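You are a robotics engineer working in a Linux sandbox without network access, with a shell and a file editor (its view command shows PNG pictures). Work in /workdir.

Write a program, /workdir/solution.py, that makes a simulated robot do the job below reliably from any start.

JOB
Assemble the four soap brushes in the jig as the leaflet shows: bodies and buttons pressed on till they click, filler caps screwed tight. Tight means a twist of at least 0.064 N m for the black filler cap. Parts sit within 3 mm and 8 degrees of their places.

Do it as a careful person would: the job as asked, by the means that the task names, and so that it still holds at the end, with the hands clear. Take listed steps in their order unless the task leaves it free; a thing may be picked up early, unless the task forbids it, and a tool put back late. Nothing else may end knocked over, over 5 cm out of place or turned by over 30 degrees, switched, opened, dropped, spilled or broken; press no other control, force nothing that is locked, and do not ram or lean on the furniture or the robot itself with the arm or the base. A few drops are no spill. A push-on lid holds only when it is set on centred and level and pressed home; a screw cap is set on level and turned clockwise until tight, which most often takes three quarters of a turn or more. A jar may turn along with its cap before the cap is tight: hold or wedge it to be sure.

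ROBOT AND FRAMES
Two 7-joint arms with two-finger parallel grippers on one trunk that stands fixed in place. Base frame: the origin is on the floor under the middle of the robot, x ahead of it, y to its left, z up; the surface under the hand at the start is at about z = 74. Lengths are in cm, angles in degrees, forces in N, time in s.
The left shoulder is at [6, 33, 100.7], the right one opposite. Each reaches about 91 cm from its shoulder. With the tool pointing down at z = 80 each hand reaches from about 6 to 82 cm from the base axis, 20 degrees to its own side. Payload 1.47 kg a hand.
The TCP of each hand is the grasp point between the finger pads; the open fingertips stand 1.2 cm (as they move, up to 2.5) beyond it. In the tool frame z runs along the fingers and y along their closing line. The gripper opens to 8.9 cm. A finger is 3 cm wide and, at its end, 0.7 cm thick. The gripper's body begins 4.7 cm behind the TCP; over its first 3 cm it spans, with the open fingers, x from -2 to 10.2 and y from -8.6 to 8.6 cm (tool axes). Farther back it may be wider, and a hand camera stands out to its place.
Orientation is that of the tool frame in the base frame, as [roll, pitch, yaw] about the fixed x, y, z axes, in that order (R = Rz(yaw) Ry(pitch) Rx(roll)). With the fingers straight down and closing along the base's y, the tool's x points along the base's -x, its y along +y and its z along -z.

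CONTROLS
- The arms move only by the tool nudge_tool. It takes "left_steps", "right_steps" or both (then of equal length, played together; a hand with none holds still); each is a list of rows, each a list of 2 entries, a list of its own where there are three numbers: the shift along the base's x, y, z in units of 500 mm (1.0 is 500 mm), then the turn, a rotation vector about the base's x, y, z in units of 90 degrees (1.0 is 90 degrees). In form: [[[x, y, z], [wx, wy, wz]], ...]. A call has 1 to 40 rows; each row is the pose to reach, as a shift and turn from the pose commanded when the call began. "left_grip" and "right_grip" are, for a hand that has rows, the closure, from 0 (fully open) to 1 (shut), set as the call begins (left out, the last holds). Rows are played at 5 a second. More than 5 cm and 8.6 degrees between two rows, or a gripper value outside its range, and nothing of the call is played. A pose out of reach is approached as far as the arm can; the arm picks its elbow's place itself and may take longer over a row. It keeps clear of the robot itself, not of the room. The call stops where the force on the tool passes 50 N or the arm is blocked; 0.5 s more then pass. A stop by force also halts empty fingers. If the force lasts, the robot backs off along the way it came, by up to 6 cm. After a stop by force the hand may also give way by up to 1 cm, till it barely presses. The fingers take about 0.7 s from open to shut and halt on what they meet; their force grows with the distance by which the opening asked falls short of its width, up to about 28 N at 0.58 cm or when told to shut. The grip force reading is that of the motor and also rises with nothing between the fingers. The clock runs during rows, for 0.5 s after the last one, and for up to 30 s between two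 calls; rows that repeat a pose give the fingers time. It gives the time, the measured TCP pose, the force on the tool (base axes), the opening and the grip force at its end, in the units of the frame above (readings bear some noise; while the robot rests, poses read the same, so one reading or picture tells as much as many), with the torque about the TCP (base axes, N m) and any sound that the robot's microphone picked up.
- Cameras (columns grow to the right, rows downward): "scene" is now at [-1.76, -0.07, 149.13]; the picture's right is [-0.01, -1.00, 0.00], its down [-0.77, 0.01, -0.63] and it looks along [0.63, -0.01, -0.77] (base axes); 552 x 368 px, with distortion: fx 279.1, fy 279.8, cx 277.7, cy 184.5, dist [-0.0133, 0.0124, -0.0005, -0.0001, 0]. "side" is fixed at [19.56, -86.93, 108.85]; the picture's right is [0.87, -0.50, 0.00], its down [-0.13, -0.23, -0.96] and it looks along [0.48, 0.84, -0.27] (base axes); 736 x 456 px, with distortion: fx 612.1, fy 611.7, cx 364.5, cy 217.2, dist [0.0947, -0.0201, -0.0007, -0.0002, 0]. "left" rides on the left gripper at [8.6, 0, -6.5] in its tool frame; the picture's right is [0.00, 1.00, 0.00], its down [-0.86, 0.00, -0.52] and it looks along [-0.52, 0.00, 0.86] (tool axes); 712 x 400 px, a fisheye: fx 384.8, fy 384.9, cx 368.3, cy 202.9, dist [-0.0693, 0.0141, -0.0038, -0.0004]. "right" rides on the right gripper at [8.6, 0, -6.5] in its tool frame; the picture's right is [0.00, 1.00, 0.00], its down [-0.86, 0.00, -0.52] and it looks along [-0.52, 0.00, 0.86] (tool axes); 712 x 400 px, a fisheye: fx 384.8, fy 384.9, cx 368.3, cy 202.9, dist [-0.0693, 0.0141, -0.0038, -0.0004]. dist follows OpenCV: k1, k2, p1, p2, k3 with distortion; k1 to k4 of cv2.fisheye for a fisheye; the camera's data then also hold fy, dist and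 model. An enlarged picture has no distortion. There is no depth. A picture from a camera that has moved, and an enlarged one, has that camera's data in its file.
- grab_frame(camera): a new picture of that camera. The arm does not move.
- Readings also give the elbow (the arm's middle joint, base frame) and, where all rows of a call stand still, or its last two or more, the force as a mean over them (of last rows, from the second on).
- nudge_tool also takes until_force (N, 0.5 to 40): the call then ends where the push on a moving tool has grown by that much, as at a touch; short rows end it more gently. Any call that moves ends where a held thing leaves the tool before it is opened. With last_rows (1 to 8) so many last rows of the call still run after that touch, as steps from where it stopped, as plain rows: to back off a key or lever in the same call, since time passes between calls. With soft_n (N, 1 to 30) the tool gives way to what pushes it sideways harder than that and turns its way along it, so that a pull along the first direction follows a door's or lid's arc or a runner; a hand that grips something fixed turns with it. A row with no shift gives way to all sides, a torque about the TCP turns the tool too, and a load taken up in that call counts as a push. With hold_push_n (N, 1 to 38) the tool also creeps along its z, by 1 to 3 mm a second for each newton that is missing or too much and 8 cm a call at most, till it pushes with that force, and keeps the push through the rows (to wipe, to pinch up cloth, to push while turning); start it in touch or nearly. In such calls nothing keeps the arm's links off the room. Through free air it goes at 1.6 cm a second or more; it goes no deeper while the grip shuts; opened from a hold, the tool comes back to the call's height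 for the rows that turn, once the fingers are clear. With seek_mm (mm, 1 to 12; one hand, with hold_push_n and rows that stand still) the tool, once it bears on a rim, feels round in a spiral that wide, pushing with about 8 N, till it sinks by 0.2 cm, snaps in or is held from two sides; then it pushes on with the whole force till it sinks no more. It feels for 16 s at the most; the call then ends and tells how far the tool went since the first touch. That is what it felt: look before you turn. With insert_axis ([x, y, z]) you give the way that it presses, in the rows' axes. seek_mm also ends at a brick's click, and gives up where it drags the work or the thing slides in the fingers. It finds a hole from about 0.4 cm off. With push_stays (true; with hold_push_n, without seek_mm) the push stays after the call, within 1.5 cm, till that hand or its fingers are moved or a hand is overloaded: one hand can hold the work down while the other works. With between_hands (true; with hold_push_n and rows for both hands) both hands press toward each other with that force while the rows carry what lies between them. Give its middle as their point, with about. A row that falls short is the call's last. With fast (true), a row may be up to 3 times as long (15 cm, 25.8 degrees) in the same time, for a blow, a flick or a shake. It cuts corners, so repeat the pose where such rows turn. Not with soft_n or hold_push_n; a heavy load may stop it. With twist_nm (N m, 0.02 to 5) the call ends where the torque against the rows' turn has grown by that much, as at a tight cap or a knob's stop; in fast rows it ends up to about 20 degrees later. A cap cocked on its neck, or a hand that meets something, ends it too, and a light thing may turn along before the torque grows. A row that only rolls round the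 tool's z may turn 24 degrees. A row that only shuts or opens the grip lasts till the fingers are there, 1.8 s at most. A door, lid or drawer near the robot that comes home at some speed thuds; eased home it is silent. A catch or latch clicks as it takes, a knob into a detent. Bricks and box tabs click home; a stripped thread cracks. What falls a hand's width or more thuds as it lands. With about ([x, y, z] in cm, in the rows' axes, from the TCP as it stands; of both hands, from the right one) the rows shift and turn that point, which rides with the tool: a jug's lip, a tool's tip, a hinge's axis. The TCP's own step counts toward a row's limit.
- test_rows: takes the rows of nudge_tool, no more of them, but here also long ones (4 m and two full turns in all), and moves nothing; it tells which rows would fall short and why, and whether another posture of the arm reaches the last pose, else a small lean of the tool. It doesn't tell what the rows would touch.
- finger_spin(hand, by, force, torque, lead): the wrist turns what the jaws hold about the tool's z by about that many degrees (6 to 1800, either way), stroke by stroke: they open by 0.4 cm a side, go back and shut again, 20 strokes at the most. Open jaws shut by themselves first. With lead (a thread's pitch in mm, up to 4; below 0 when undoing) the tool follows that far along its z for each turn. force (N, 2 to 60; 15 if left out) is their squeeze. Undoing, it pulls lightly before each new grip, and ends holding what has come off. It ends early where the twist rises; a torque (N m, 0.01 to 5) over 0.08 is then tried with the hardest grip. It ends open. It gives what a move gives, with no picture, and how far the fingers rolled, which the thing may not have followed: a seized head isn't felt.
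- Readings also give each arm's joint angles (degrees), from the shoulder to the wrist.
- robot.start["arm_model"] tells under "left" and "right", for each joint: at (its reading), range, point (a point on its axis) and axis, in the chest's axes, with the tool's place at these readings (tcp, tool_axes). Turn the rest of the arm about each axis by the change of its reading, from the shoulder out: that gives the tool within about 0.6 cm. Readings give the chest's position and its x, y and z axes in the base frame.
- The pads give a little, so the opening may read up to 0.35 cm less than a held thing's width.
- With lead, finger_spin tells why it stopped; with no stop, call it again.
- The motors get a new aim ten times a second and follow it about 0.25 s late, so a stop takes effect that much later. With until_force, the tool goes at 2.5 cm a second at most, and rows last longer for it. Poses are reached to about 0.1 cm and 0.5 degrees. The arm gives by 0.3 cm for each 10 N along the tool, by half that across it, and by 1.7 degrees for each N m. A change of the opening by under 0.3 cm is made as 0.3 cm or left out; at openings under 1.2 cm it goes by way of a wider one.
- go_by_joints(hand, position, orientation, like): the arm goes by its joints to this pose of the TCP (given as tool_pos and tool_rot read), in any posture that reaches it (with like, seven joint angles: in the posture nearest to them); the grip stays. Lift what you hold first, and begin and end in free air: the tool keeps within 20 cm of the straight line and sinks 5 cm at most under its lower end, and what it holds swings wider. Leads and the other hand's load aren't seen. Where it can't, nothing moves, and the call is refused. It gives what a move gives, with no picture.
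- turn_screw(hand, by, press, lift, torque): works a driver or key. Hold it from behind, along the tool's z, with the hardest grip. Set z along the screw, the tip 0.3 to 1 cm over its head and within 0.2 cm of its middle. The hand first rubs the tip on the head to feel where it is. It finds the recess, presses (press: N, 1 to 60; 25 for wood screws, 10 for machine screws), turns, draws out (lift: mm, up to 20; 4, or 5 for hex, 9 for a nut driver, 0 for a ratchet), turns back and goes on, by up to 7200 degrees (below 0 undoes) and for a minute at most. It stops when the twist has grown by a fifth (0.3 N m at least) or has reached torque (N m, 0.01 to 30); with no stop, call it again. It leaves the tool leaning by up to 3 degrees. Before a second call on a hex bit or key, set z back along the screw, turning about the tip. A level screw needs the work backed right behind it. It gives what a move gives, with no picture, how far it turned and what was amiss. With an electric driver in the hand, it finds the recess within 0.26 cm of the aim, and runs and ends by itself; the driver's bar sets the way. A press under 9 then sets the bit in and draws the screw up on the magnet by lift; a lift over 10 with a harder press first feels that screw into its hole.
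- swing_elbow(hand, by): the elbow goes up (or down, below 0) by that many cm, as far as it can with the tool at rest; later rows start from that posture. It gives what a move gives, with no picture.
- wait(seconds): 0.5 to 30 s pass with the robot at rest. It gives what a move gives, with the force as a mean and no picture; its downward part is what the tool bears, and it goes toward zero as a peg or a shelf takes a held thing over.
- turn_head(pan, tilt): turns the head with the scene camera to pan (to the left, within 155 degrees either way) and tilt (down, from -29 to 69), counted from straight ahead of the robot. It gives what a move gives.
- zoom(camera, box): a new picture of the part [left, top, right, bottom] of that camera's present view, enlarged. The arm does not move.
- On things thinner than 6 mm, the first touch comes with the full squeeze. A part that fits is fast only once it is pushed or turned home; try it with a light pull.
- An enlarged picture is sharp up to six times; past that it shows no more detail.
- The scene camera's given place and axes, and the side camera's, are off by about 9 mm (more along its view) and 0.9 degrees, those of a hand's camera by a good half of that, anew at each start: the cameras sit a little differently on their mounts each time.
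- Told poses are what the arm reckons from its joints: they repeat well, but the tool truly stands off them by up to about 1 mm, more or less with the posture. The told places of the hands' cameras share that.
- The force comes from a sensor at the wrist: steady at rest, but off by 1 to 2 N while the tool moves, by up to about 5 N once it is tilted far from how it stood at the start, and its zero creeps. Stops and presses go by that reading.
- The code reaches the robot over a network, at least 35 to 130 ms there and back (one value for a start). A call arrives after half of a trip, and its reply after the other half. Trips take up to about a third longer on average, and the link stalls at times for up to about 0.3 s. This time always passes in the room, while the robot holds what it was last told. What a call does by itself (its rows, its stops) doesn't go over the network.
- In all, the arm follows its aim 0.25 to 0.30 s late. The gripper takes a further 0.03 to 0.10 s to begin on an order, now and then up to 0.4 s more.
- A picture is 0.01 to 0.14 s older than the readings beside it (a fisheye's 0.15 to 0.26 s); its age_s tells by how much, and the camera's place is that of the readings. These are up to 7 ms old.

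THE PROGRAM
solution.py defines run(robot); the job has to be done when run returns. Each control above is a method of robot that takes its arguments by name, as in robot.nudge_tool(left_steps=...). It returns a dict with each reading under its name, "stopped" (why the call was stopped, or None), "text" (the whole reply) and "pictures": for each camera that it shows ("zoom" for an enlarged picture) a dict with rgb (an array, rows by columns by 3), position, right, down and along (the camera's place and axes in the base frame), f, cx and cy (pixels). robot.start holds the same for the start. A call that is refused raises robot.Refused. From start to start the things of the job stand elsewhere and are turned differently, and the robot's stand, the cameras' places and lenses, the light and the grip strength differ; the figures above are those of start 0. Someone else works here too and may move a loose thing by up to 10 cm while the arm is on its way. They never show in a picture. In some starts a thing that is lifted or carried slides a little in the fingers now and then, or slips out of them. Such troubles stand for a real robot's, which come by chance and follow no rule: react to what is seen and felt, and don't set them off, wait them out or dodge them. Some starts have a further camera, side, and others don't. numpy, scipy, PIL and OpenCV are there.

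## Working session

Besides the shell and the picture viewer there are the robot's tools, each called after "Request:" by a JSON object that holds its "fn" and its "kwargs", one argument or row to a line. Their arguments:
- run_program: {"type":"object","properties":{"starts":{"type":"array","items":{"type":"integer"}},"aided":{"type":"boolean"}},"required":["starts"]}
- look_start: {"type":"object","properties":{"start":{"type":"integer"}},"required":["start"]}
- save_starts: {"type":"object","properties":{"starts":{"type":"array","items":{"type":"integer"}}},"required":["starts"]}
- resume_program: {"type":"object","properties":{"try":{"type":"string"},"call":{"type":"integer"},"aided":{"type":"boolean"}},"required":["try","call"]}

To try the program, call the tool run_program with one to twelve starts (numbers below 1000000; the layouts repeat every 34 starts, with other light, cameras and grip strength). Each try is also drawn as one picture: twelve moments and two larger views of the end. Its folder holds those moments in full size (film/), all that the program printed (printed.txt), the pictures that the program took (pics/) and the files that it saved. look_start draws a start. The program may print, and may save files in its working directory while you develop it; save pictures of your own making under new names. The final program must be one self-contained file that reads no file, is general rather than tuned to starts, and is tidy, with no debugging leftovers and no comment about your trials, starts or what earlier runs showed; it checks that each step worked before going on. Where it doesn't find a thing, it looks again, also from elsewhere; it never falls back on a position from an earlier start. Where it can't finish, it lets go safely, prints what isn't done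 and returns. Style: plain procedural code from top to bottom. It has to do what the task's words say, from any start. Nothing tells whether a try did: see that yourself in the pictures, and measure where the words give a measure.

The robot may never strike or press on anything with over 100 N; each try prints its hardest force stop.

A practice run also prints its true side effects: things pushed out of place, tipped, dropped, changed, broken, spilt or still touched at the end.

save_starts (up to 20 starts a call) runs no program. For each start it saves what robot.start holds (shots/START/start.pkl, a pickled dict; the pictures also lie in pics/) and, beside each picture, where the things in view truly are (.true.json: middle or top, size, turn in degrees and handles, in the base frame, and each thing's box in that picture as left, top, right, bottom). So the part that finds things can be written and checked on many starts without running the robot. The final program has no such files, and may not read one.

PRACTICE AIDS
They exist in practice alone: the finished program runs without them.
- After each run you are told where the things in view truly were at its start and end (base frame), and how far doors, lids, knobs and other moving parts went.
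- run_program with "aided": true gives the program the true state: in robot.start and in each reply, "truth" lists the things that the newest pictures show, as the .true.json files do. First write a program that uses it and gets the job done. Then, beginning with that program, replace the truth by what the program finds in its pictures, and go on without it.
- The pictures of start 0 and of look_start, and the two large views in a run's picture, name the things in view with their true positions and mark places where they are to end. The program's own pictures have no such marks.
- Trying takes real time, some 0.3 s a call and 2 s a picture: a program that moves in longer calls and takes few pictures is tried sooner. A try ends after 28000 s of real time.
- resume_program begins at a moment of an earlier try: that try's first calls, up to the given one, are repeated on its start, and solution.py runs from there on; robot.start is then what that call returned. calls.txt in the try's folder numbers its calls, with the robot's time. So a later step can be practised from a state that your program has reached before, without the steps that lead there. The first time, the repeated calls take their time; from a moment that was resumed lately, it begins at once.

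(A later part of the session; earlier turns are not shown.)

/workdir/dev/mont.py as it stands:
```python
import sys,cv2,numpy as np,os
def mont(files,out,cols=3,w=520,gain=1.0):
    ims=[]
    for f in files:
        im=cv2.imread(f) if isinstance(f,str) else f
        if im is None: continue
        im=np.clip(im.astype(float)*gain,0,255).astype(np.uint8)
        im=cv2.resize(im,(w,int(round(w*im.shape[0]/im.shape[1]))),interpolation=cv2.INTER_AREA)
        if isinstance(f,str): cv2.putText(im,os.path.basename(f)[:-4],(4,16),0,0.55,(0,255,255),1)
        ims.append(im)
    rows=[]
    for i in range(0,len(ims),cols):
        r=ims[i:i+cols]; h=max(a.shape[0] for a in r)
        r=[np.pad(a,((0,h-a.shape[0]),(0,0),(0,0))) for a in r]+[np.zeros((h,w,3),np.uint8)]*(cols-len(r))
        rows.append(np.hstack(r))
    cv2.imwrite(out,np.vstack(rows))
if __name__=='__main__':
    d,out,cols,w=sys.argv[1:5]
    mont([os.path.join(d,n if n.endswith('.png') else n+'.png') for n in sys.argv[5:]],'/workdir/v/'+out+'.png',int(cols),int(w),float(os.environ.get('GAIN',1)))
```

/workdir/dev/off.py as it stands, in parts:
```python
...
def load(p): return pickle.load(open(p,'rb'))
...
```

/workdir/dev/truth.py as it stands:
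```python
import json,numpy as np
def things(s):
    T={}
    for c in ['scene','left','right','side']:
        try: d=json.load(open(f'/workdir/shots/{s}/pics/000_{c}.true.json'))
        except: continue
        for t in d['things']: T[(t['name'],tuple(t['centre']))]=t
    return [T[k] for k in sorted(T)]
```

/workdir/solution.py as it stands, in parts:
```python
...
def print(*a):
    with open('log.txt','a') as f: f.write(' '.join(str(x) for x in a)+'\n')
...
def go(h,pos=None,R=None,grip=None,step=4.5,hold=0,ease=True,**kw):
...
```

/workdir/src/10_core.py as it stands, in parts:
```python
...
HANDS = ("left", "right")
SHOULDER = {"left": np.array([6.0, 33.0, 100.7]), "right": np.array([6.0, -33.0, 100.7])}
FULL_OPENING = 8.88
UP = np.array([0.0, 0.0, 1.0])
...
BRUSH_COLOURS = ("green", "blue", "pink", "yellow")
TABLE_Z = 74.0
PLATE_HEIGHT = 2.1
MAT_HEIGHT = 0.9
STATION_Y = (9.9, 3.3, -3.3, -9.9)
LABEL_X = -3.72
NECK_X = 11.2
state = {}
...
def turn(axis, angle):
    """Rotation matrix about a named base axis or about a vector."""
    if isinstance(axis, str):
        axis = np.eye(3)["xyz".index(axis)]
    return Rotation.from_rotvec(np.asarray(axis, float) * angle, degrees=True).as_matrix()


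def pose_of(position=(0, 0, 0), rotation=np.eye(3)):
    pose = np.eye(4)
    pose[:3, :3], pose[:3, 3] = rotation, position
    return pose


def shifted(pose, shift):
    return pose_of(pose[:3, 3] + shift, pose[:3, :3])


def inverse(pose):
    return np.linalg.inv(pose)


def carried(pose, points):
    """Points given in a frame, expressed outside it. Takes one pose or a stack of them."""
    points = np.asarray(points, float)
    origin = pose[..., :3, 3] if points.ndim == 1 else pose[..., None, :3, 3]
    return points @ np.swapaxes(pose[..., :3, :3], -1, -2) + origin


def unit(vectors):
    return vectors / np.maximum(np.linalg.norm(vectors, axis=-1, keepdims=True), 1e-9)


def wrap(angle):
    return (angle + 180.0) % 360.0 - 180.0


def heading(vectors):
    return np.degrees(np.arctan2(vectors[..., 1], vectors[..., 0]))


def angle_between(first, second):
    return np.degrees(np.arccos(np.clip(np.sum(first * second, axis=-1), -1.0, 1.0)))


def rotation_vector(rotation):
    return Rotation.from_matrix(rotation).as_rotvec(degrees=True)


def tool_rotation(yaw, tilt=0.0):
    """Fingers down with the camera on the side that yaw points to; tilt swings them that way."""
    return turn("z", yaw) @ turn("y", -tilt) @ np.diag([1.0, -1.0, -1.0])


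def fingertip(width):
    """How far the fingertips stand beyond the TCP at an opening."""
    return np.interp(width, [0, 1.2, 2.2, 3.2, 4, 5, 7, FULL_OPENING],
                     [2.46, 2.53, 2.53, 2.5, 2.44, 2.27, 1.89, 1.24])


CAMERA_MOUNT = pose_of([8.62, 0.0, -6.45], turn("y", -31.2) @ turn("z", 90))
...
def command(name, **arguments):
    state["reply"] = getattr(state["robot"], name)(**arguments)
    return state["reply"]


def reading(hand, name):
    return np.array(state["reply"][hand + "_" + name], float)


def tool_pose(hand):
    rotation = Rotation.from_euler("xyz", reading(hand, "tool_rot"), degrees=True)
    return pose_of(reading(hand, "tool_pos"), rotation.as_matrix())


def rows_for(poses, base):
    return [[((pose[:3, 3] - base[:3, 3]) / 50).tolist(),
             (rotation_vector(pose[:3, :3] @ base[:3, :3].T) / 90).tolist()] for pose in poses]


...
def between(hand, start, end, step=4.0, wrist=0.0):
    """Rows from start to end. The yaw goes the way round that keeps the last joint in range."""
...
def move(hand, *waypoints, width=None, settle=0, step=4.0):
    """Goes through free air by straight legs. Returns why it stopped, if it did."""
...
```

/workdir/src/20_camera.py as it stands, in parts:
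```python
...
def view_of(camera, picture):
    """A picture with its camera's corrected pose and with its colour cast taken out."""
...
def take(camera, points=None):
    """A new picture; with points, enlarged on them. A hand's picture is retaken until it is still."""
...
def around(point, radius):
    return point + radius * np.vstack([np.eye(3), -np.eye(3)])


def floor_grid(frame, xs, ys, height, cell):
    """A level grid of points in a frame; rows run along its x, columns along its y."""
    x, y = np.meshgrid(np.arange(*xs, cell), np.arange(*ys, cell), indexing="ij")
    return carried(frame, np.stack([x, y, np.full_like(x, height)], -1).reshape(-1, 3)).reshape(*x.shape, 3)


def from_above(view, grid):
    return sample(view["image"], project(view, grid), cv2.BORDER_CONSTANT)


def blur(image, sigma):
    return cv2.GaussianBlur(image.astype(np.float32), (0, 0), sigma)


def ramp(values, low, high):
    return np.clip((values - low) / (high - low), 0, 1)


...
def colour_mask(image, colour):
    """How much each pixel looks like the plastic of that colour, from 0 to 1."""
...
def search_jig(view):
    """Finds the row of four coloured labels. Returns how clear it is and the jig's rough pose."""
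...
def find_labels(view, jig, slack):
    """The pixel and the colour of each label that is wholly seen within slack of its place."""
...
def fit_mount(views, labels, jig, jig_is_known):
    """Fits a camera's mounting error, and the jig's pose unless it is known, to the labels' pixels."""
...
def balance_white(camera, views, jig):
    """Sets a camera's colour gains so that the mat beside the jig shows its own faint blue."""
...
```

View /workdir/v/a.png

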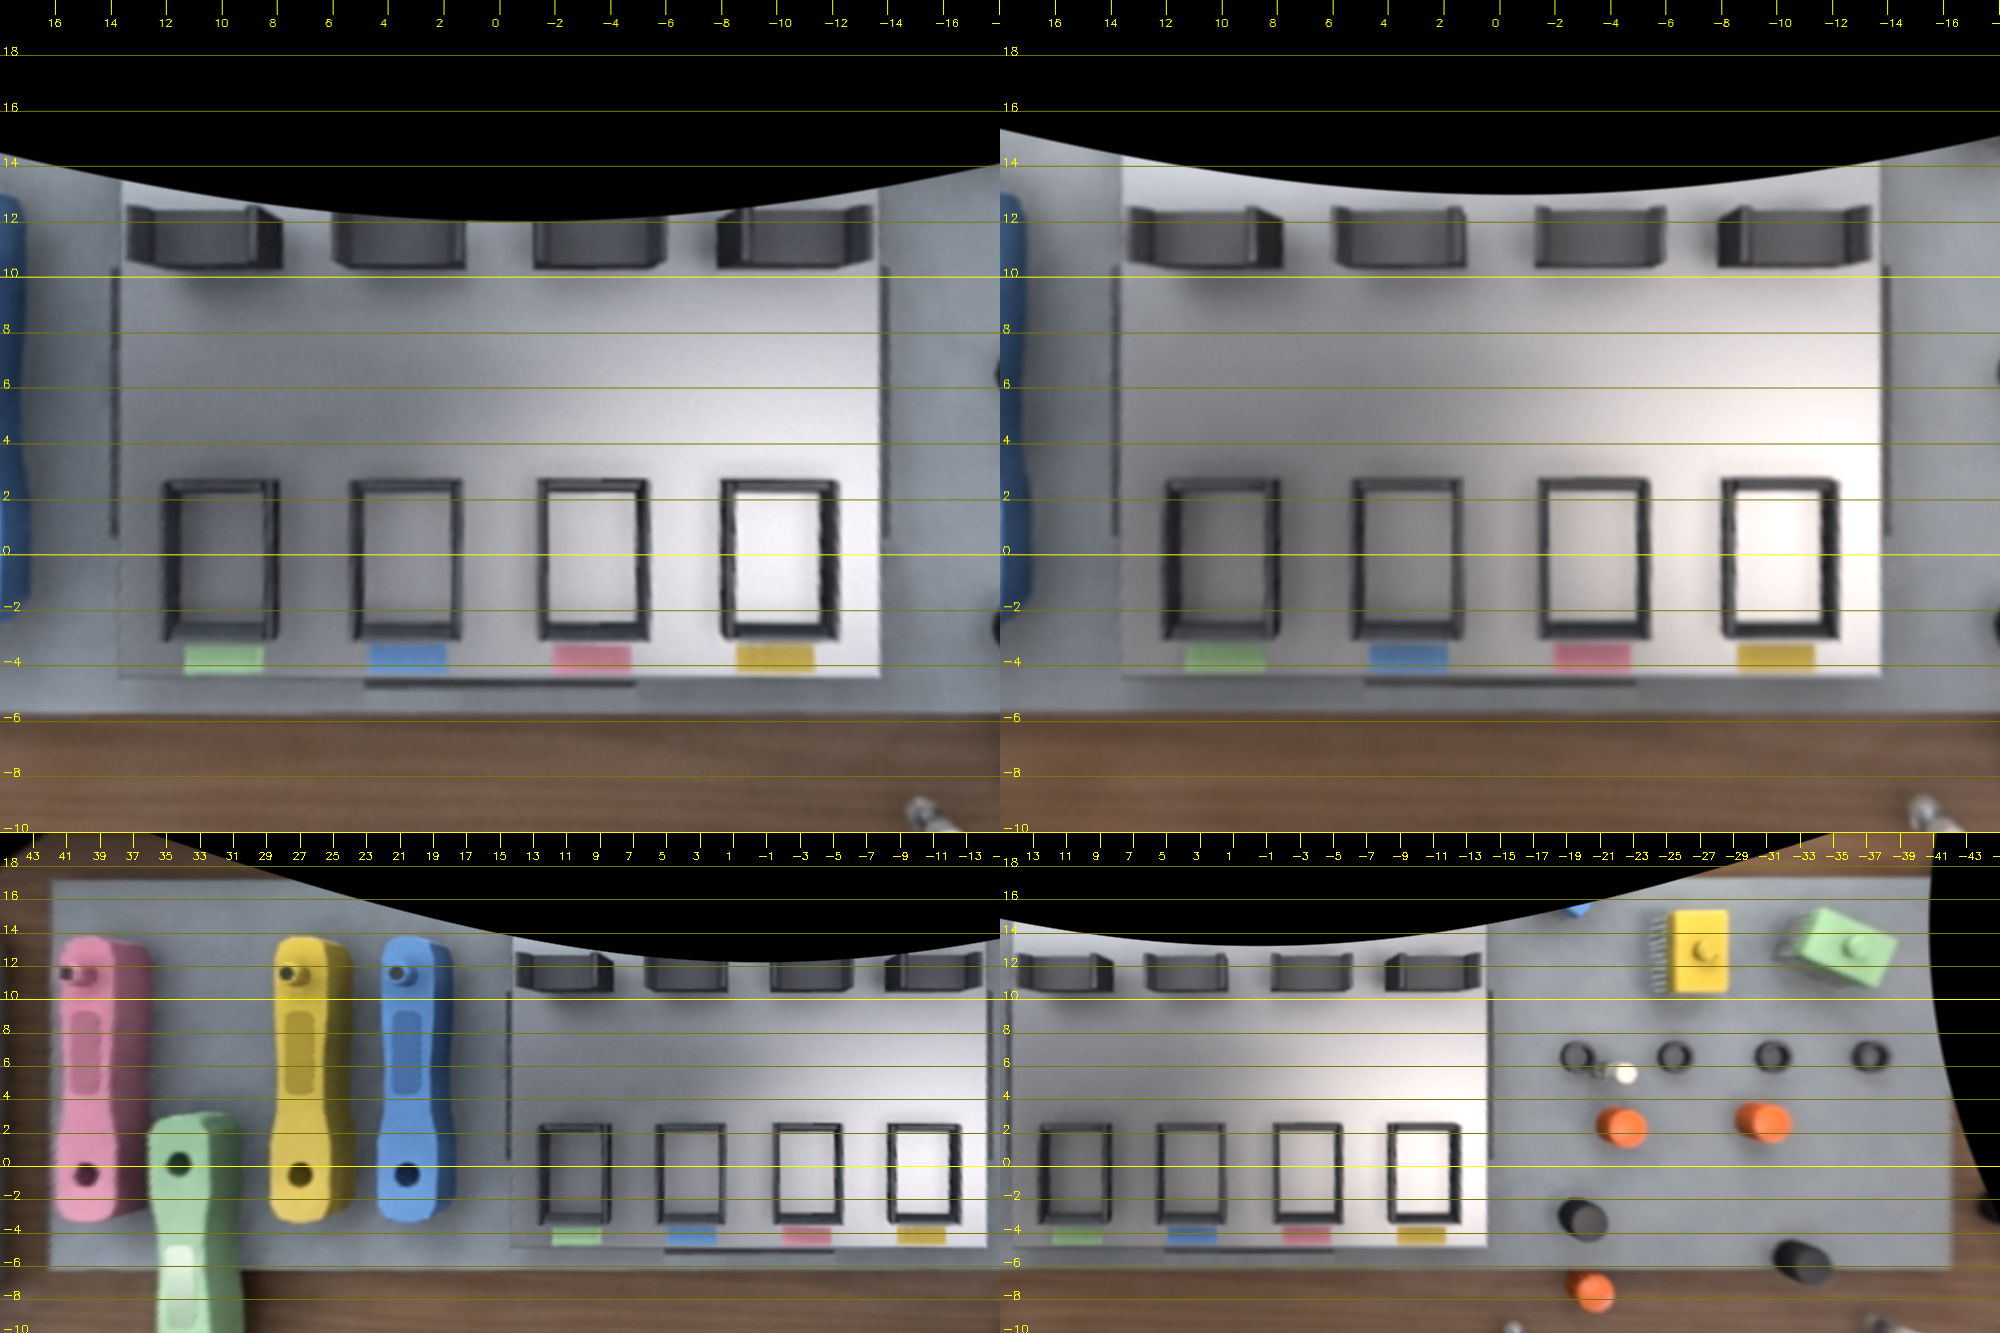

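```bash
cd /workdir; df -h . | tail -1; ls runs/009_start1/pics | head -6; cat > src/30_space.py <<'EOF'


# ---------------------------------------------------------------- room to move

def box_corners(xs, ys, zs):
    return np.array([[x, y, z] for x in xs for y in ys for z in zs], float)


def disc_corners(radius, zs, x=0.0, y=0.0):
    angles = np.radians(np.arange(0, 360, 30))
    return np.array([[x + radius * np.cos(a), y + radius * np.sin(a), z] for a in angles for z in zs])


MAT_Z, FLOOR_Z = MAT_HEIGHT - PLATE_HEIGHT, -PLATE_HEIGHT
MAT = box_corners((-6.2, 17.2), (-42, 42), (FLOOR_Z, MAT_Z))
PLATE = box_corners((-4.4, 15.4), (-13.7, 13.7), (MAT_Z, 0))
FENCES = [box_corners((-5.1, 16.1), (-5, 5), (MAT_Z, -0.3)), box_corners((0.5, 10.5), (-14.4, 14.4), (MAT_Z, -0.3))]
POCKETS = [box_corners((-2.78, 2.78), (y - 1.98, y + 1.98), (0, 1.05)) for y in STATION_Y]
CRADLES = [box_corners((10.3, 12.1), (y - 2.1, y + 2.1), (0, 3.25)) for y in STATION_Y]
HOLDERS = [disc_corners(0.95, (MAT_Z, MAT_Z + 0.45), 6.5, -19.4 - 5.8 * index) for index in range(4)]
BINS = [box_corners((20.5, 46), (26, 60), (FLOOR_Z, 8.5)), box_corners((-10, 18), (46, 66), (FLOOR_Z, 4.5))]
LEAFLET = [box_corners((25 + 0.42 * rise, 46), (-29, 27), (FLOOR_Z, FLOOR_Z + rise + 1.5))
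           for rise in np.arange(0, 28, 1.5)]
BLOCKS = {
    "pad": [box_corners((-2.3, 2.3), (-1.5, 1.5), (0, 2.2)), disc_corners(0.6, (2.2, 2.6))],
    "body": [box_corners((-2.7, 3), (-1.72, 1.72), (0, 2)), box_corners((3, 13.35), (-1.5, 1.5), (0, 2)),
             disc_corners(0.7, (2, 2.8), NECK_X)],
    "plunger": [disc_corners(0.6, (0, 2.4))],
    "button": [disc_corners(1.1, (0, 1.3))],
    "cap": [disc_corners(1.1, (0, 1.4))],
}
MAP_CELL, MAP_CORNER, MAP_SIZE = 0.1, np.array([-45.0, -75.0]), (920, 1500)


def map_cells(points):
    bench = state["bench"]
    flat = (points[..., :2] - bench[:2, 3]) @ bench[:2, :2]
    return np.clip(np.rint((flat - MAP_CORNER) / MAP_CELL), 0, np.array(MAP_SIZE) - 1).astype(np.int32)


def height_map(blocks):
    """Heights above the floor of the table with convex blocks standing on it."""
    heights = np.full(MAP_SIZE, state["bench"][2, 3] + FLOOR_Z, np.float32)
    for block in sorted(blocks, key=lambda corners: corners[:, 2].max()):
        hull = cv2.convexHull(np.ascontiguousarray(map_cells(block)[:, ::-1]))
        cv2.fillConvexPoly(heights, hull, float(block[:, 2].max()))
    return heights


def height_at(heights, points):
    cells = map_cells(points)
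    return heights[cells[..., 0], cells[..., 1]]


def blocks_of(part):
    return [carried(part["pose"], block) for block in BLOCKS[part["kind"]]]


def obstacles(*ignored):
    """Height maps of all but the ignored parts, widened by a narrow and by a wide margin."""
    blocks = [carried(state["bench"], block)
              for block in [MAT, PLATE] + FENCES + POCKETS + CRADLES + HOLDERS + BINS + LEAFLET]
    for part in state["parts"]:
        if not any(part is other for other in ignored):
            blocks += blocks_of(part)
    heights = height_map(blocks)
    return [cv2.dilate(heights, cv2.getStructuringElement(cv2.MORPH_ELLIPSE, (size, size))) for size in (3, 15)]


def finger_points(narrow, wide):
    """The outside of both fingers as they move between two openings, in the tool's frame."""
    tip, points = fingertip(narrow), []
    for side in (-1, 1):
        for y in np.linspace(narrow / 2, wide / 2 + 0.72, 3):
            points += [[x, side * y, tip] for x in np.linspace(-1.5, 1.5, 7)]
            points += [[x, side * y, tip - back] for x in (-1.5, 1.5) for back in (0.6, 1.2, 2, 3)]
        points += [[x, side * (wide / 2 + 1.45), tip - back] for x in (-1.3, -0.45, 0.45, 1.3) for back in (1.2, 2.4)]
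    return np.array(points)


def hand_points(wide):
    """The outside of the knuckles, the gripper's body, the camera and the wrist, in the tool's frame."""
    points = [[x, y, z] for z, out in ((-1.2, 2.7), (-3, 4.2)) for x in (-1.9, 1.9)
              for y in np.linspace(-wide / 2 - out, wide / 2 + out, 7)]
    points += [[x, y, z] for z in (-4.7, -7.7) for x in (-2, 2) for y in np.linspace(-1, 1, 9) * (4.6 + wide / 2)]
    points += [[x, y, z] for z in (-4.7, -8) for x in (6, 10.2) for y in (-3, -1, 1, 3)]
    return np.vstack([points, disc_corners(3.9, (-9, -12)), disc_corners(5.5, (-15,)), disc_corners(6.5, (-20,))])


def clearance(poses, points, heights):
    """How far the lowest of the points stays above the map at each pose."""
    placed = carried(poses, points)
    return np.min(placed[..., 2] - height_at(heights, placed), axis=-1)


def stretch(hand, poses):
    """Distance from the shoulder to the wrist, which is 64.9 when the arm is straight."""
    to_shoulder = SHOULDER[hand] - carried(poses, [0, 0, -24.7])
    along = np.sum(to_shoulder * poses[..., :3, 2], axis=-1)
    return np.hypot(along, np.sqrt(np.sum(to_shoulder ** 2, axis=-1) - along ** 2) - 7.6)


def strain(hand, poses):
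    """How awkward poses are for an arm; infinite where it should not go."""
    length = stretch(hand, poses)
    outward = poses[..., :3, 3] - SHOULDER[hand]
    wind = np.abs(wrap(heading(poses[..., :3, 0] + poses[..., :3, 2] * poses[..., 2:3, 0]) - heading(outward)))
    lean = angle_between(poses[..., :3, 2], -UP)
    cost = (3 * ramp(length, 61, 64.3) ** 2 + ramp(length, 36, 28) + (wind / 110) ** 2
            + (lean / 40) ** 2 + 2 * ramp(wind, 125, 155))
    allowed = (length < 64.3) & (length > 26) & (wind < np.interp(lean, [25, 45], [155, 60])) & (lean < 57)
    return np.where(allowed, cost, np.inf)


def travel(hand, goal, width=None, load=None, settle=1):
    """Goes to a pose, over whatever lies between. The load is the part in the hand."""
    for other in HANDS:
        if other != hand and state["busy"] == other:
            park(other)
    state["busy"] = hand
    start, opening = state["aim"][hand], max(float(reading(hand, "width")), width or 0)
    points = [finger_points(0, opening), hand_points(opening)]
    if load:
        points += [carried(load["grasp"], block) for block in BLOCKS[load["kind"]]]
    way = np.array(between(hand, start, goal, step=0.7))
    way = np.array([step for pair in zip([start, *way], way) for step in between(hand, *pair, step=0.35)])
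    lack = 1.2 - clearance(way, np.vstack(points), obstacles(load)[1])
    height = np.max(np.where(lack > 0, way[:, 2, 3] + lack, 0))
    corners = [shifted(pose, UP * (height - pose[2, 3])) for pose in (start, goal) if height > pose[2, 3] + 0.2]
    return move(hand, *corners, goal, width=width, settle=settle)


def park(hand):
    """Takes a hand to its side of the table, out of the other's way and of the head's view."""
    goal = pose_of([34, SHOULDER[hand][1] * 1.45, 103], tool_rotation(0, 10))
    state["busy"] = None
    if "bench" in state:
        travel(hand, goal, settle=0)
    else:
        move(hand, goal)
    state["busy"] = None


def eye_pose(point, yaw, tilt, distance, above):
    """The tool pose that has a point so many degrees above the middle of the hand's picture."""
    rotation = tool_rotation(yaw, tilt)
    sight = rotation @ CAMERA_MOUNT[:3, :3] @ turn("x", above)[:, 2]
    return pose_of(point - sight * distance - rotation @ CAMERA_MOUNT[:3, 3], rotation)


def viewpoint(hand, point, distance, earlier=()):
    """A clear pose to look at a point from, at an angle to the earlier views."""
    bearing = heading(point - SHOULDER[hand])
    poses = np.array([eye_pose(point, bearing + yaw, tilt, distance, above) for yaw in range(-75, 76, 15)
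                      for tilt in range(0, 46, 9) for above in (-8, 0, 8, 15)])
    sights = unit(carried(poses, CAMERA_MOUNT[:3, 3]) - point)
    points = np.vstack([finger_points(FULL_OPENING, FULL_OPENING), hand_points(FULL_OPENING)])
    heights = obstacles()[1]
    cost = strain(hand, poses) + ((angle_between(sights, UP) - 27) / 12) ** 2
    cost += np.where(clearance(poses, points, heights) < 1.5, np.inf, 0) + 3 * ramp(stretch(hand, poses), 60, 63)
    lines = point + sights[:, None] * np.arange(3.0, 12.0, 0.5)[:, None]
    cost += 5 * np.any(lines[..., 2] < height_at(heights, lines), axis=1)
    for view in earlier:
        cost += 6 * ramp(angle_between(sights, unit(view["pose"][:3, 3] - point)), 36, 0)
    return poses[np.argmin(cost)] if np.isfinite(cost.min()) else None


def nearer_hand(point):
    return min(HANDS, key=lambda hand: np.linalg.norm(point - SHOULDER[hand]) - 4 * (hand == state["busy"]))


def look(hand, point, radius, distance, earlier=()):
    """An enlarged picture of a place from a new viewpoint, or None if there is no such viewpoint."""
    pose = viewpoint(hand, point, distance, earlier)
    if pose is None:
        return None
    travel(hand, pose, width=FULL_OPENING, settle=2)
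    return take(hand, around(point, radius))
EOF
cat > src/40_survey.py <<'EOF'


# ---------------------------------------------------------------- getting to know the bench

def find_jig():
    """The jig's rough pose as the head sees it. The head turns if the labels are not in view."""
    for pan, tilt in ((None, None), (0, 48), (25, 48), (-25, 48)):
        if pan is not None:
            command("turn_head", pan=pan, tilt=tilt)
        take("scene")
        view = take("scene", box_corners((40, 85), (-30, 40), (TABLE_Z,)))
        clearness, jig = search_jig(view)
        if clearness > 0.07:
            balance_white("scene", [view], jig)
            return jig
    return None


def calibrate_hand(hand, jig):
    """Looks at the labels from several sides to learn how the hand's camera sits and where the jig is."""
    side = 1 if hand == "right" else -1
    target = carried(jig, [LABEL_X, -3 * side, 0])
    views, labels = [], []
    for yaw, tilt, distance, above in ((0, 35, 27, 15), (-40, 22, 22, 5), (0, 38, 19, -8),
                                       (0, 0, 17, 20), (55, 5, 20, 18), (95, 0, 25, 6)):
        pose = eye_pose(target, heading(jig[:3, 0]) + side * yaw, tilt, distance, above)
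        pose = shifted(pose, unit(SHOULDER[hand] - pose[:3, 3]) * max(0, stretch(hand, pose) - 62))
        travel(hand, pose, settle=3)
        views.append(take(hand))
        if len(views) == 1:
            jig = settle_jig(views[0], jig)
            target = carried(jig, [LABEL_X, -3 * side, 0])
        labels.append(find_labels(views[-1], jig, 1.2))
    if sum(len(found) >= 2 for found in labels) < 4:
        return False
    balance_white(hand, views, jig)
    state["mount_error"][hand], state["jig"][hand], misfit = fit_mount(views, labels, jig, False)
    state["labels"] += labels
    state["log"] = (misfit, [len(found) for found in labels])
    return misfit < 1.0


def settle_jig(view, jig):
    """The jig's pose as a nearer picture has it, if that shows the labels clearly."""
    clearness, nearer = search_jig(view)
    return nearer if clearness > 0.07 else jig


def calibrate_head(rough):
    """Makes the head's camera agree with the hands about where the labels are."""
    view = take("scene", carried(rough, box_corners((-10, 10), (-16, 16), (0,))))
    labels = find_labels(view, rough, 1.5)
    state["mount_error"]["scene"] = fit_mount([view], [labels], state["bench"], True)[0]
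    return len(labels) >= 2


def covered(view, frame, corner, cell, shape, blocks):
    """Where the blocks hide a level grid from a camera."""
    mask, eye = np.zeros(shape, np.uint8), carried(inverse(frame), view["pose"][:3, 3])
    for block in blocks:
        rays = carried(inverse(frame), block) - eye
        flat = eye[:2] - rays[:, :2] * eye[2] / rays[:, 2:]
        cv2.fillConvexPoly(mask, cv2.convexHull(np.int32(np.rint((flat - corner) / cell))[:, ::-1].copy()), 1)
    return mask


def peaks(score, least, apart):
    """Cells where a score tops its surroundings, the best first."""
    score, found = score.copy(), []
    while score.max() > least and len(found) < 8:
        row, column = np.unravel_index(score.argmax(), score.shape)
        found.append((float(score.max()), row, column))
        cv2.circle(score, (int(column), int(row)), apart, 0, -1)
    return found


def spot_parts(view, xs, ys):
    """Loose parts that a picture shows in an area of the bench, with rough poses."""
    cell, bench = 0.1, state["bench"]
    frame = bench @ pose_of([0, 0, -0.5])
    grid = floor_grid(frame, xs, ys, 0, cell)
    image = from_above(view, grid)

    def hidden(blocks, margin):
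        mask = covered(view, frame, np.array([xs[0], ys[0]]), cell, grid.shape[:2], blocks)
        return cv2.dilate(mask, np.ones((margin, margin), np.uint8)) > 0

    def sighting(kind, colour, score, row, column, yaw=0.0):
        ray = grid[int(row), int(column)] - view["pose"][:3, 3]
        point = grid[int(row), int(column)]
        for _ in range(2):
            ground = height_at(state["ground"], point)
            point = view["pose"][:3, 3] + ray * (ground + SEEN_HEIGHT[kind] - view["pose"][2, 3]) / ray[2]
        pose = pose_of([*point[:2], ground], bench[:3, :3] @ turn("z", yaw))
        return {"kind": kind, "colour": colour, "score": score, "placed": False,
                "pose": pose @ pose_of([-MIDDLE[kind][0], 0, 0])}

    done = [block for part in state["parts"] if part["placed"] for block in blocks_of(part)]
    tags = [carried(bench, box_corners((-4.3, -3.1), (y - 1.5, y + 1.5), (0,))) for y in STATION_Y]
    free = ~hidden(done + tags + [carried(bench, block) for block in BINS], 9) & (image.sum(-1) > 0)
    found, coloured = [], np.zeros(free.shape, np.uint8)
    for colour in BRUSH_COLOURS:
        mask = cv2.morphologyEx(np.uint8(colour_mask(image, colour) * free > 0.5), cv2.MORPH_OPEN, np.ones((5, 5)))
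        for contour in cv2.findContours(mask, cv2.RETR_EXTERNAL, cv2.CHAIN_APPROX_SIMPLE)[0]:
            (column, row), sides, angle = cv2.minAreaRect(contour)
            area, length = cv2.contourArea(contour) * cell ** 2, max(sides) * cell
            if area > 2.5:
                kind = "body" if length > 9 else "pad"
                yaw = 90 - angle if sides[0] > sides[1] else -angle
                found.append(sighting(kind, colour, min(area / 10, 1), row, column, yaw))
                cv2.drawContours(coloured, [contour], 0, 1, -1)
    orange = colour_mask(image, "orange") * free
    found += [sighting("button", None, *peak) for peak in peaks(cv2.blur(orange, (17, 17)), 0.4, 19)]

    jig = hidden([carried(bench, block) for block in [PLATE] + FENCES + CRADLES], 7)
    mat = hidden([carried(bench, MAT)], 1) & free & ~jig
    plain = np.where(jig[..., None] | ~free[..., None], np.median(image[mat], axis=0) if mat.any() else 0, image)
    backdrop = cv2.medianBlur(np.uint8(np.clip(plain, 0, 255)), 71).astype(np.float32)
    free &= ~jig & ~hidden([block for part in found for block in blocks_of(part)], 7) & (coloured == 0)
    dark = ramp(image[..., 0] / (backdrop[..., 0] + 1), 0.8, 0.62) * free
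    dark *= ramp(image[..., 0] / (image[..., 2] + 6), 1.45, 1.2)
    dark *= 1 - 0.4 * hidden([carried(bench, block) for block in HOLDERS], 1)
    found += [sighting("cap", None, *peak) for peak in peaks(cv2.blur(dark, (19, 19)), 0.5, 19)]
    bright = image.min(-1) / (cv2.dilate(backdrop.min(-1), np.ones((41, 41))) + 1)
    bright = ramp(bright, 1.05, 1.45) * free
    found += [sighting("plunger", None, *peak) for peak in peaks(cv2.blur(bright, (9, 9)), 0.2, 22)]
    return found


SEEN_HEIGHT = {"pad": 2.0, "body": 1.5, "plunger": 2.0, "button": 0.8, "cap": 0.75}
MIDDLE = {"pad": np.array([0, 0, 1.85]), "body": np.array([5.3, 0, 1.0]), "plunger": np.array([0, 0, 1.2]),
          "button": np.array([0, 0, 0.65]), "cap": np.array([0, 0, 0.7])}


def middle_of(part):
    return carried(part["pose"], MIDDLE[part["kind"]])


def survey():
    """Lists the loose parts anew from the head's pictures."""
    if state["busy"]:
        park(state["busy"])
    found = []
    for ys in ((-56, 4), (-4, 46)):
        xs = (-32, 26)
        view = take("scene", carried(state["bench"], box_corners(xs, ys, (FLOOR_Z, 1))))
        found += spot_parts(view, xs, ys)
    parts = [part for part in state["parts"] if part["placed"]]
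    for part in sorted(found, key=lambda part: -part["score"]):
        same = [other for other in parts if (other["kind"], other["colour"]) == (part["kind"], part["colour"])]
        if len(same) < (1 if part["colour"] else 4) and all(
                np.linalg.norm(middle_of(part) - middle_of(other)) > 1.5 for other in same):
            parts.append(part)
    state["parts"] = parts
    state["found"] = found


def prepare(robot):
    """Parks the hands, finds the jig and calibrates the cameras. Returns whether all that worked."""
    cameras = HANDS + ("scene",)
    state.clear()
    state.update(robot=robot, reply=robot.start, clicked=False, dropped=False, busy=None, parts=[], labels=[], jig={},
                 mount_error={camera: np.eye(4) for camera in cameras},
                 white={camera: np.ones(3, np.float32) for camera in cameras})
    state["aim"] = {hand: tool_pose(hand) for hand in HANDS}
    state["trust"] = {hand: 2 for hand in HANDS}
    state["lens"] = {camera: view_of(camera, robot.start["pictures"][camera]) for camera in cameras}
    for hand in HANDS:
        park(hand)
    rough = find_jig()
    if rough is None:
        return False
    state["bench"] = rough
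    for hand in HANDS:
        if not any(calibrate_hand(hand, state["bench"]) for _ in range(2)):
            return False
        state["bench"] = state["jig"][hand]
        log("cal", hand, state["log"], state["mount_error"][hand][:3, 3], rotation_vector(state["mount_error"][hand][:3, :3]), state["jig"][hand][:3, 3], heading(state["jig"][hand][:3, 0]))
    park(state["busy"])
    state["ground"] = height_map([carried(state["bench"], block) for block in (MAT, PLATE)])
    return calibrate_head(rough)
EOF
cat > src/dev_log.py <<'EOF'


import pickle, time, traceback
np.set_printoptions(precision=2, suppress=True, linewidth=200)
def log(*a):
    with open('log.txt', 'a') as f:
        f.write('%6.1f ' % state['reply'].get('clock', 0) + ' '.join(('%.2f' % x) if isinstance(x, (float, np.floating)) else str(x) for x in a) + '\n')
def packed(view):
    v = dict(view); w = state['white'][v['camera']]
    v['image'] = cv2.imencode('.png', np.uint8(np.clip(np.rint(v['image'] / w), 0, 255)))[1]; v['white'] = w
    return v
def dump(name, **kw):
    state['n'] = state.get('n', 0) + 1
    kw['views'] = [packed(v) for v in kw.get('views', [])]
    kw['state'] = {k: state[k] for k in ('bench', 'jig', 'parts', 'mount_error', 'white', 'aim') if k in state}
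    pickle.dump(kw, open('d%03d_%s.pkl' % (state['n'], name), 'wb'))
EOF
cat > dev/d1.py <<'EOF'


def run(robot):
    ok = prepare(robot); log('prepared', ok)
    _sp = spot_parts; V = []
    def sp(view, xs, ys):
        V.append(view); return _sp(view, xs, ys)
    globals()['spot_parts'] = sp
    survey(); dump('survey', views=V, found=state['found'])
    print([(k, sum(p['kind'] == k for p in state['parts'])) for k in BLOCKS])
    for part in sorted(state['parts'], key=lambda p: middle_of(p)[1]):
        P = middle_of(part); hand = nearer_hand(P); views = []
        r, d = {'pad': (4.5, 18), 'body': (10.5, 26)}.get(part['kind'], (3.2, 17))
        for k in range(2):
            v = look(hand, P, r, d, views)
            if v is not None: views.append(v)
            log(part['kind'], part['colour'], hand, P, part['score'], state['reply']['stopped'], reading(hand, 'joint angles'))
        dump(part['kind'], views=views, part=part)
    for hand in HANDS:
        for k in (0, 3) if hand == 'right' else (1,):
            P = carried(state['bench'], [0, STATION_Y[k], 0.5]); views = []
            for _ in range(2): views.append(look(hand, P, 4.5, 17, views))
            dump('pocket', views=views, station=k)
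    if 'side' in robot.start['pictures']:
        for k, (yaw, tilt, w) in enumerate([(-30, 0, 3), (60, 0, 3), (-30, 52, 3)]):
            P = carried(state['bench'], [-16, 5, 9])
            goal = pose_of(P, tool_rotation(yaw if tilt == 0 else 20, tilt))
            log(robot.test_rows(right_steps=rows_for([goal, shifted(goal, [60, 0, 0])], state['aim']['right']))['text'])
            travel('right', goal, width=w, settle=2)
            p = robot.grab_frame(camera='side')['pictures']['side']; p['tool'] = tool_pose('right')
            pickle.dump(p, open(f'side{k}.pkl', 'wb'))
EOF
cat src/10_core.py src/20_camera.py src/30_space.py src/40_survey.py src/dev_log.py dev/d1.py > solution.py; for s in $(seq 0 23); do ls shots/$s/pics/000_side.png >/dev/null 2>&1 && echo -n "$s "; done
```

```text
/dev/vda        252G  2.0G   80G   3% /
000_left.json
000_left.png
000_right.json
000_right.png
000_scene.json
000_scene.png
0 1 2 3 4 5 6 7 8 9 10 11 12 13 14 15 16 17 18 19 20 21 22 23 
```

Request:
{"fn": "run_program", "kwargs": {
  "starts": [0,3]
}}

```text
start 0: the program ran to its end; ended at 305 s after 266 calls; force stops 0; side effects: none; picture: runs/011_start0/film.png
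truly, at the start (base frame, cm): green bristle pad middle [73.7, -34.1, 76.2], turned -24.0 degrees; pump plunger middle [50.6, -16.6, 75.2], turned 159.0 degrees; blue bristle pad middle [78.1, -19.2, 76.2], turned 55.0 degrees; pump plunger middle [45.1, -34.1, 75.2], turned 147.0 degrees; pink bristle pad middle [77.1, -44.0, 75.8], turned -80.0 degrees; pump plunger middle [66.7, -21.4, 76.1], turned -47.0 degrees; yellow bristle pad middle [73.5, -25.8, 76.2], turned -90.0 degrees; pump plunger middle [51.1, -38.7, 75.2], turned 87.0 degrees; green brush body middle [56.2, 31.4, 76.3], turned 92.0 degrees; orange button middle [53.5, -21.0, 74.6], turned -102.0 degrees; black filler cap middle [58.0, -20.0, 75.6], turned -90.0 degrees; blue brush body middle [66.3, 18.7, 76.3], turned -90.0 degrees; orange button middle [63.7, -30.6, 75.5], turned -78.0 degrees; black filler cap middle [45.6, -24.2, 74.7], turned -16.0 degrees; pink brush body middle [66.3, 36.7, 76.3], turned -90.0 degrees; orange button middle [63.4, -22.3, 75.5], turned 5.0 degrees
truly, at the end (base frame, cm): green bristle pad middle [73.7, -34.1, 76.2], turned -24.0 degrees; pump plunger middle [50.6, -16.6, 75.2], turned 159.0 degrees; blue bristle pad middle [78.1, -19.2, 76.2], turned 55.0 degrees; pump plunger middle [45.1, -34.1, 75.2], turned 147.0 degrees; pink bristle pad middle [75.5, -50.3, 75.3], turned -75.0 degrees; pump plunger middle [66.7, -21.4, 76.1], turned -47.0 degrees; yellow bristle pad middle [73.5, -25.8, 76.2], turned -90.0 degrees; pump plunger middle [51.1, -38.7, 75.2], turned 87.0 degrees; green brush body middle [56.2, 31.4, 76.3], turned 92.0 degrees; orange button middle [53.5, -21.0, 74.6], turned -102.0 degrees; black filler cap middle [58.0, -20.0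, 75.6], turned -90.0 degrees; blue brush body middle [66.3, 18.7, 76.3], turned -90.0 degrees; orange button middle [63.7, -30.6, 75.5], turned -78.0 degrees; black filler cap middle [45.6, -24.2, 74.7], turned -16.0 degrees; pink brush body middle [66.3, 36.7, 76.3], turned -90.0 degrees; orange button middle [63.4, -22.3, 75.5], turned 5.0 degrees
[('pad', 4), ('body', 4), ('plunger', 4), ('button', 4), ('cap', 4)]

start 3: the program ran to its end; ended at 310 s after 271 calls; force stops 0; side effects: none; picture: runs/011_start3/film.png
truly, at the start (base frame, cm): green bristle pad middle [76.8, -28.8, 75.8], turned -102.0 degrees; pump plunger middle [58.0, 0.0, 75.2], turned 21.0 degrees; blue bristle pad middle [87.9, -4.9, 75.3], turned -46.0 degrees; pump plunger middle [73.6, -13.2, 76.1], turned 119.0 degrees; pink bristle pad middle [77.5, -15.6, 76.2], turned 3.0 degrees; pump plunger middle [50.7, 1.0, 75.2], turned -15.0 degrees; yellow bristle pad middle [84.9, -21.5, 75.8], turned -94.0 degrees; pump plunger middle [67.4, -25.3, 76.1], turned -90.0 degrees; green brush body middle [71.3, 45.7, 76.3], turned -90.0 degrees; orange button middle [67.8, -5.0, 75.5], turned -90.0 degrees; black filler cap middle [58.9, -3.8, 75.2], turned -1.0 degrees; blue brush body middle [71.3, 33.7, 76.3], turned -90.0 degrees; orange button middle [68.9, -12.0, 75.5], turned 26.0 degrees; black filler cap middle [54.2, -7.4, 74.7], turned 35.0 degrees; pink brush body middle [71.3, 51.7, 76.3], turned -90.0 degrees; orange button middle [58.3, -12.8, 74.6], turned 90.0 degrees
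truly, at the end (base frame, cm): green bristle pad middle [76.8, -28.8, 75.8], turned -102.0 degrees; pump plunger middle [58.0, 0.0, 75.2], turned 21.0 degrees; blue bristle pad middle [87.9, -4.9, 75.3], turned -46.0 degrees; pump plunger middle [73.6, -13.2, 76.1], turned 119.0 degrees; pink bristle pad middle [77.5, -15.6, 76.2], turned 3.0 degrees; pump plunger middle [50.7, 1.0, 75.2], turned -15.0 degrees; yellow bristle pad middle [84.9, -21.5, 75.8], turned -94.0 degrees; green brush body middle [71.3, 45.7, 76.3], turned -90.0 degrees; orange button middle [67.8, -5.0, 75.5], turned -90.0 degrees; black filler cap middle [58.9, -3.8, 75.2], turned -1.0 degrees; blue brush body middle [71.3, 33.7, 76.3], turned -90.0 degrees; orange button middle [68.9, -12.0, 75.5], turned 26.0 degrees; black filler cap middle [54.2, -7.4, 74.7], turned 35.0 degrees; pink brush body middle [71.3, 51.7, 76.3], turned -90.0 degrees; orange button middle [58.3, -12.8, 74.6], turned 90.0 degrees; black filler cap middle [62.9, -6.3, 75.6], turned 12.0 degrees
[('pad', 4), ('body', 4), ('plunger', 4), ('button', 4), ('cap', 4)]
```

```bash
cd /workdir; for s in 0 3; do cut -c1-400 runs/011_start$s/log.txt | grep -v "^ *[0-9.]* \(pad\|body\|plunger\|button\|cap\) .* None \[" | head -40; done; ls runs/011_start0 | head -50 | tr '\n' ' '; awk '{print $3}' runs/011_start0/calls.txt | sort | uniq -c; awk '{print $4}' runs/011_start0/calls.txt | sort | uniq -c
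```

```text
  58.3 cal left (np.float64(0.17886875527209867), [4, 3, 4, 4, 2, 3]) [0.15 0.45 0.5 ] [-0.35  0.34  0.42] [61.04 -0.58 76.04] 0.14
  80.7 cal right (np.float64(0.15246784662834045), [4, 3, 4, 4, 2, 3]) [ 0.46 -0.03 -0.05] [-0.02 -0.54 -0.41] [60.99 -0.4  76.08] 0.08
  84.8 prepared True
 294.1 right hand would fall short: row 2 (row 2: the arm is stretched; short by 37.8 cm and 0.0 degrees; no clear posture reaches the last pose from here)
 298.7 right hand would fall short: row 2 (row 2: the arm is stretched; short by 38.0 cm and 0.0 degrees; no clear posture reaches the last pose from here)
 302.1 right hand would fall short: row 2 (row 2: the arm is stretched; short by 19.1 cm and 0.0 degrees; no clear posture reaches the last pose from here)
  59.1 cal left (np.float64(0.2152587623865898), [4, 3, 4, 4, 2, 3]) [-0.03  0.16 -0.53] [0.09 0.34 0.12] [65.97 14.63 76.1 ] 0.25
  82.4 cal right (np.float64(0.14950944104629116), [4, 3, 4, 4, 2, 2]) [ 0.03 -0.25  0.22] [-0.17 -0.13  0.25] [65.98 14.55 76.07] 0.26
  87.0 prepared True
 299.5 right hand would fall short: row 2 (row 2: the arm is stretched; short by 54.8 cm and 0.0 degrees; no clear posture reaches the last pose from here)
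 303.1 right hand would fall short: row 2 (row 2: the arm is stretched; short by 54.9 cm and 0.0 degrees; no clear posture reaches the last pose from here)
 306.9 right hand would fall short: row 2 (row 2: the arm is stretched; short by 33.2 cm and 0.0 degrees; no clear posture reaches the last pose from here)
calls.txt d001_survey.pkl d002_button.pkl d003_cap.pkl d004_pad.pkl d005_plunger.pkl d006_plunger.pkl d007_pad.pkl d008_cap.pkl d009_button.pkl d010_pad.pkl d011_cap.pkl d012_button.pkl d013_button.pkl d014_cap.pkl d015_pad.pkl d016_plunger.pkl d017_plunger.pkl d018_body.pkl d019_body.pkl d020_body.pkl d021_body.pkl d022_pocket.pkl d023_pocket.pkl d024_pocket.pkl film film.png log.txt pics printed.txt side0.pkl side1.pkl side2.pkl solution.py     266 s
     34 grab_frame
     69 nudge_tool
      3 test_rows
     73 wait
     87 zoom
```

```bash
cd /workdir; cat > dev/lib.py <<'EOF'
import sys,glob,os,pickle,time; sys.path.insert(0,'/workdir/dev')
from mont import mont
from truth import things
for _f in sorted(glob.glob('/workdir/src/[0-9]*.py')): exec(compile(open(_f).read(),_f,'exec'))
np.set_printoptions(precision=2, suppress=True, linewidth=200)
def log(*a): pass
def load(f):
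    d=pickle.load(open(f,'rb'))
    for v in d['views']: v['image']=cv2.imdecode(v['image'],1).astype(np.float32)*v['white']
    state.update(d['state']); state.setdefault('busy',None)
    state['ground']=height_map([carried(state['bench'],b) for b in (MAT,PLATE)])
    return d
def bgr(v,g=1.2): return np.uint8(np.clip(v['image'][...,::-1]*g,0,255)).copy()
EOF
python3 - <<'EOF'
exec(open('/workdir/dev/lib.py').read())
ims=[]
for f in sorted(glob.glob('/workdir/runs/011_start3/d0*.pkl'))[1:]:
    d=load(f); ims+=[bgr(v) for v in d['views']]
mont(ims,'/workdir/v/a.png',8,230)
ims=[pickle.load(open(f'/workdir/runs/011_start{s}/side{k}.pkl','rb'))['rgb'][...,::-1] for s in (0,3) for k in range(3)]
mont(ims,'/workdir/v/b.png',3,660,1.3)
EOF
```

```text
(no output)
```

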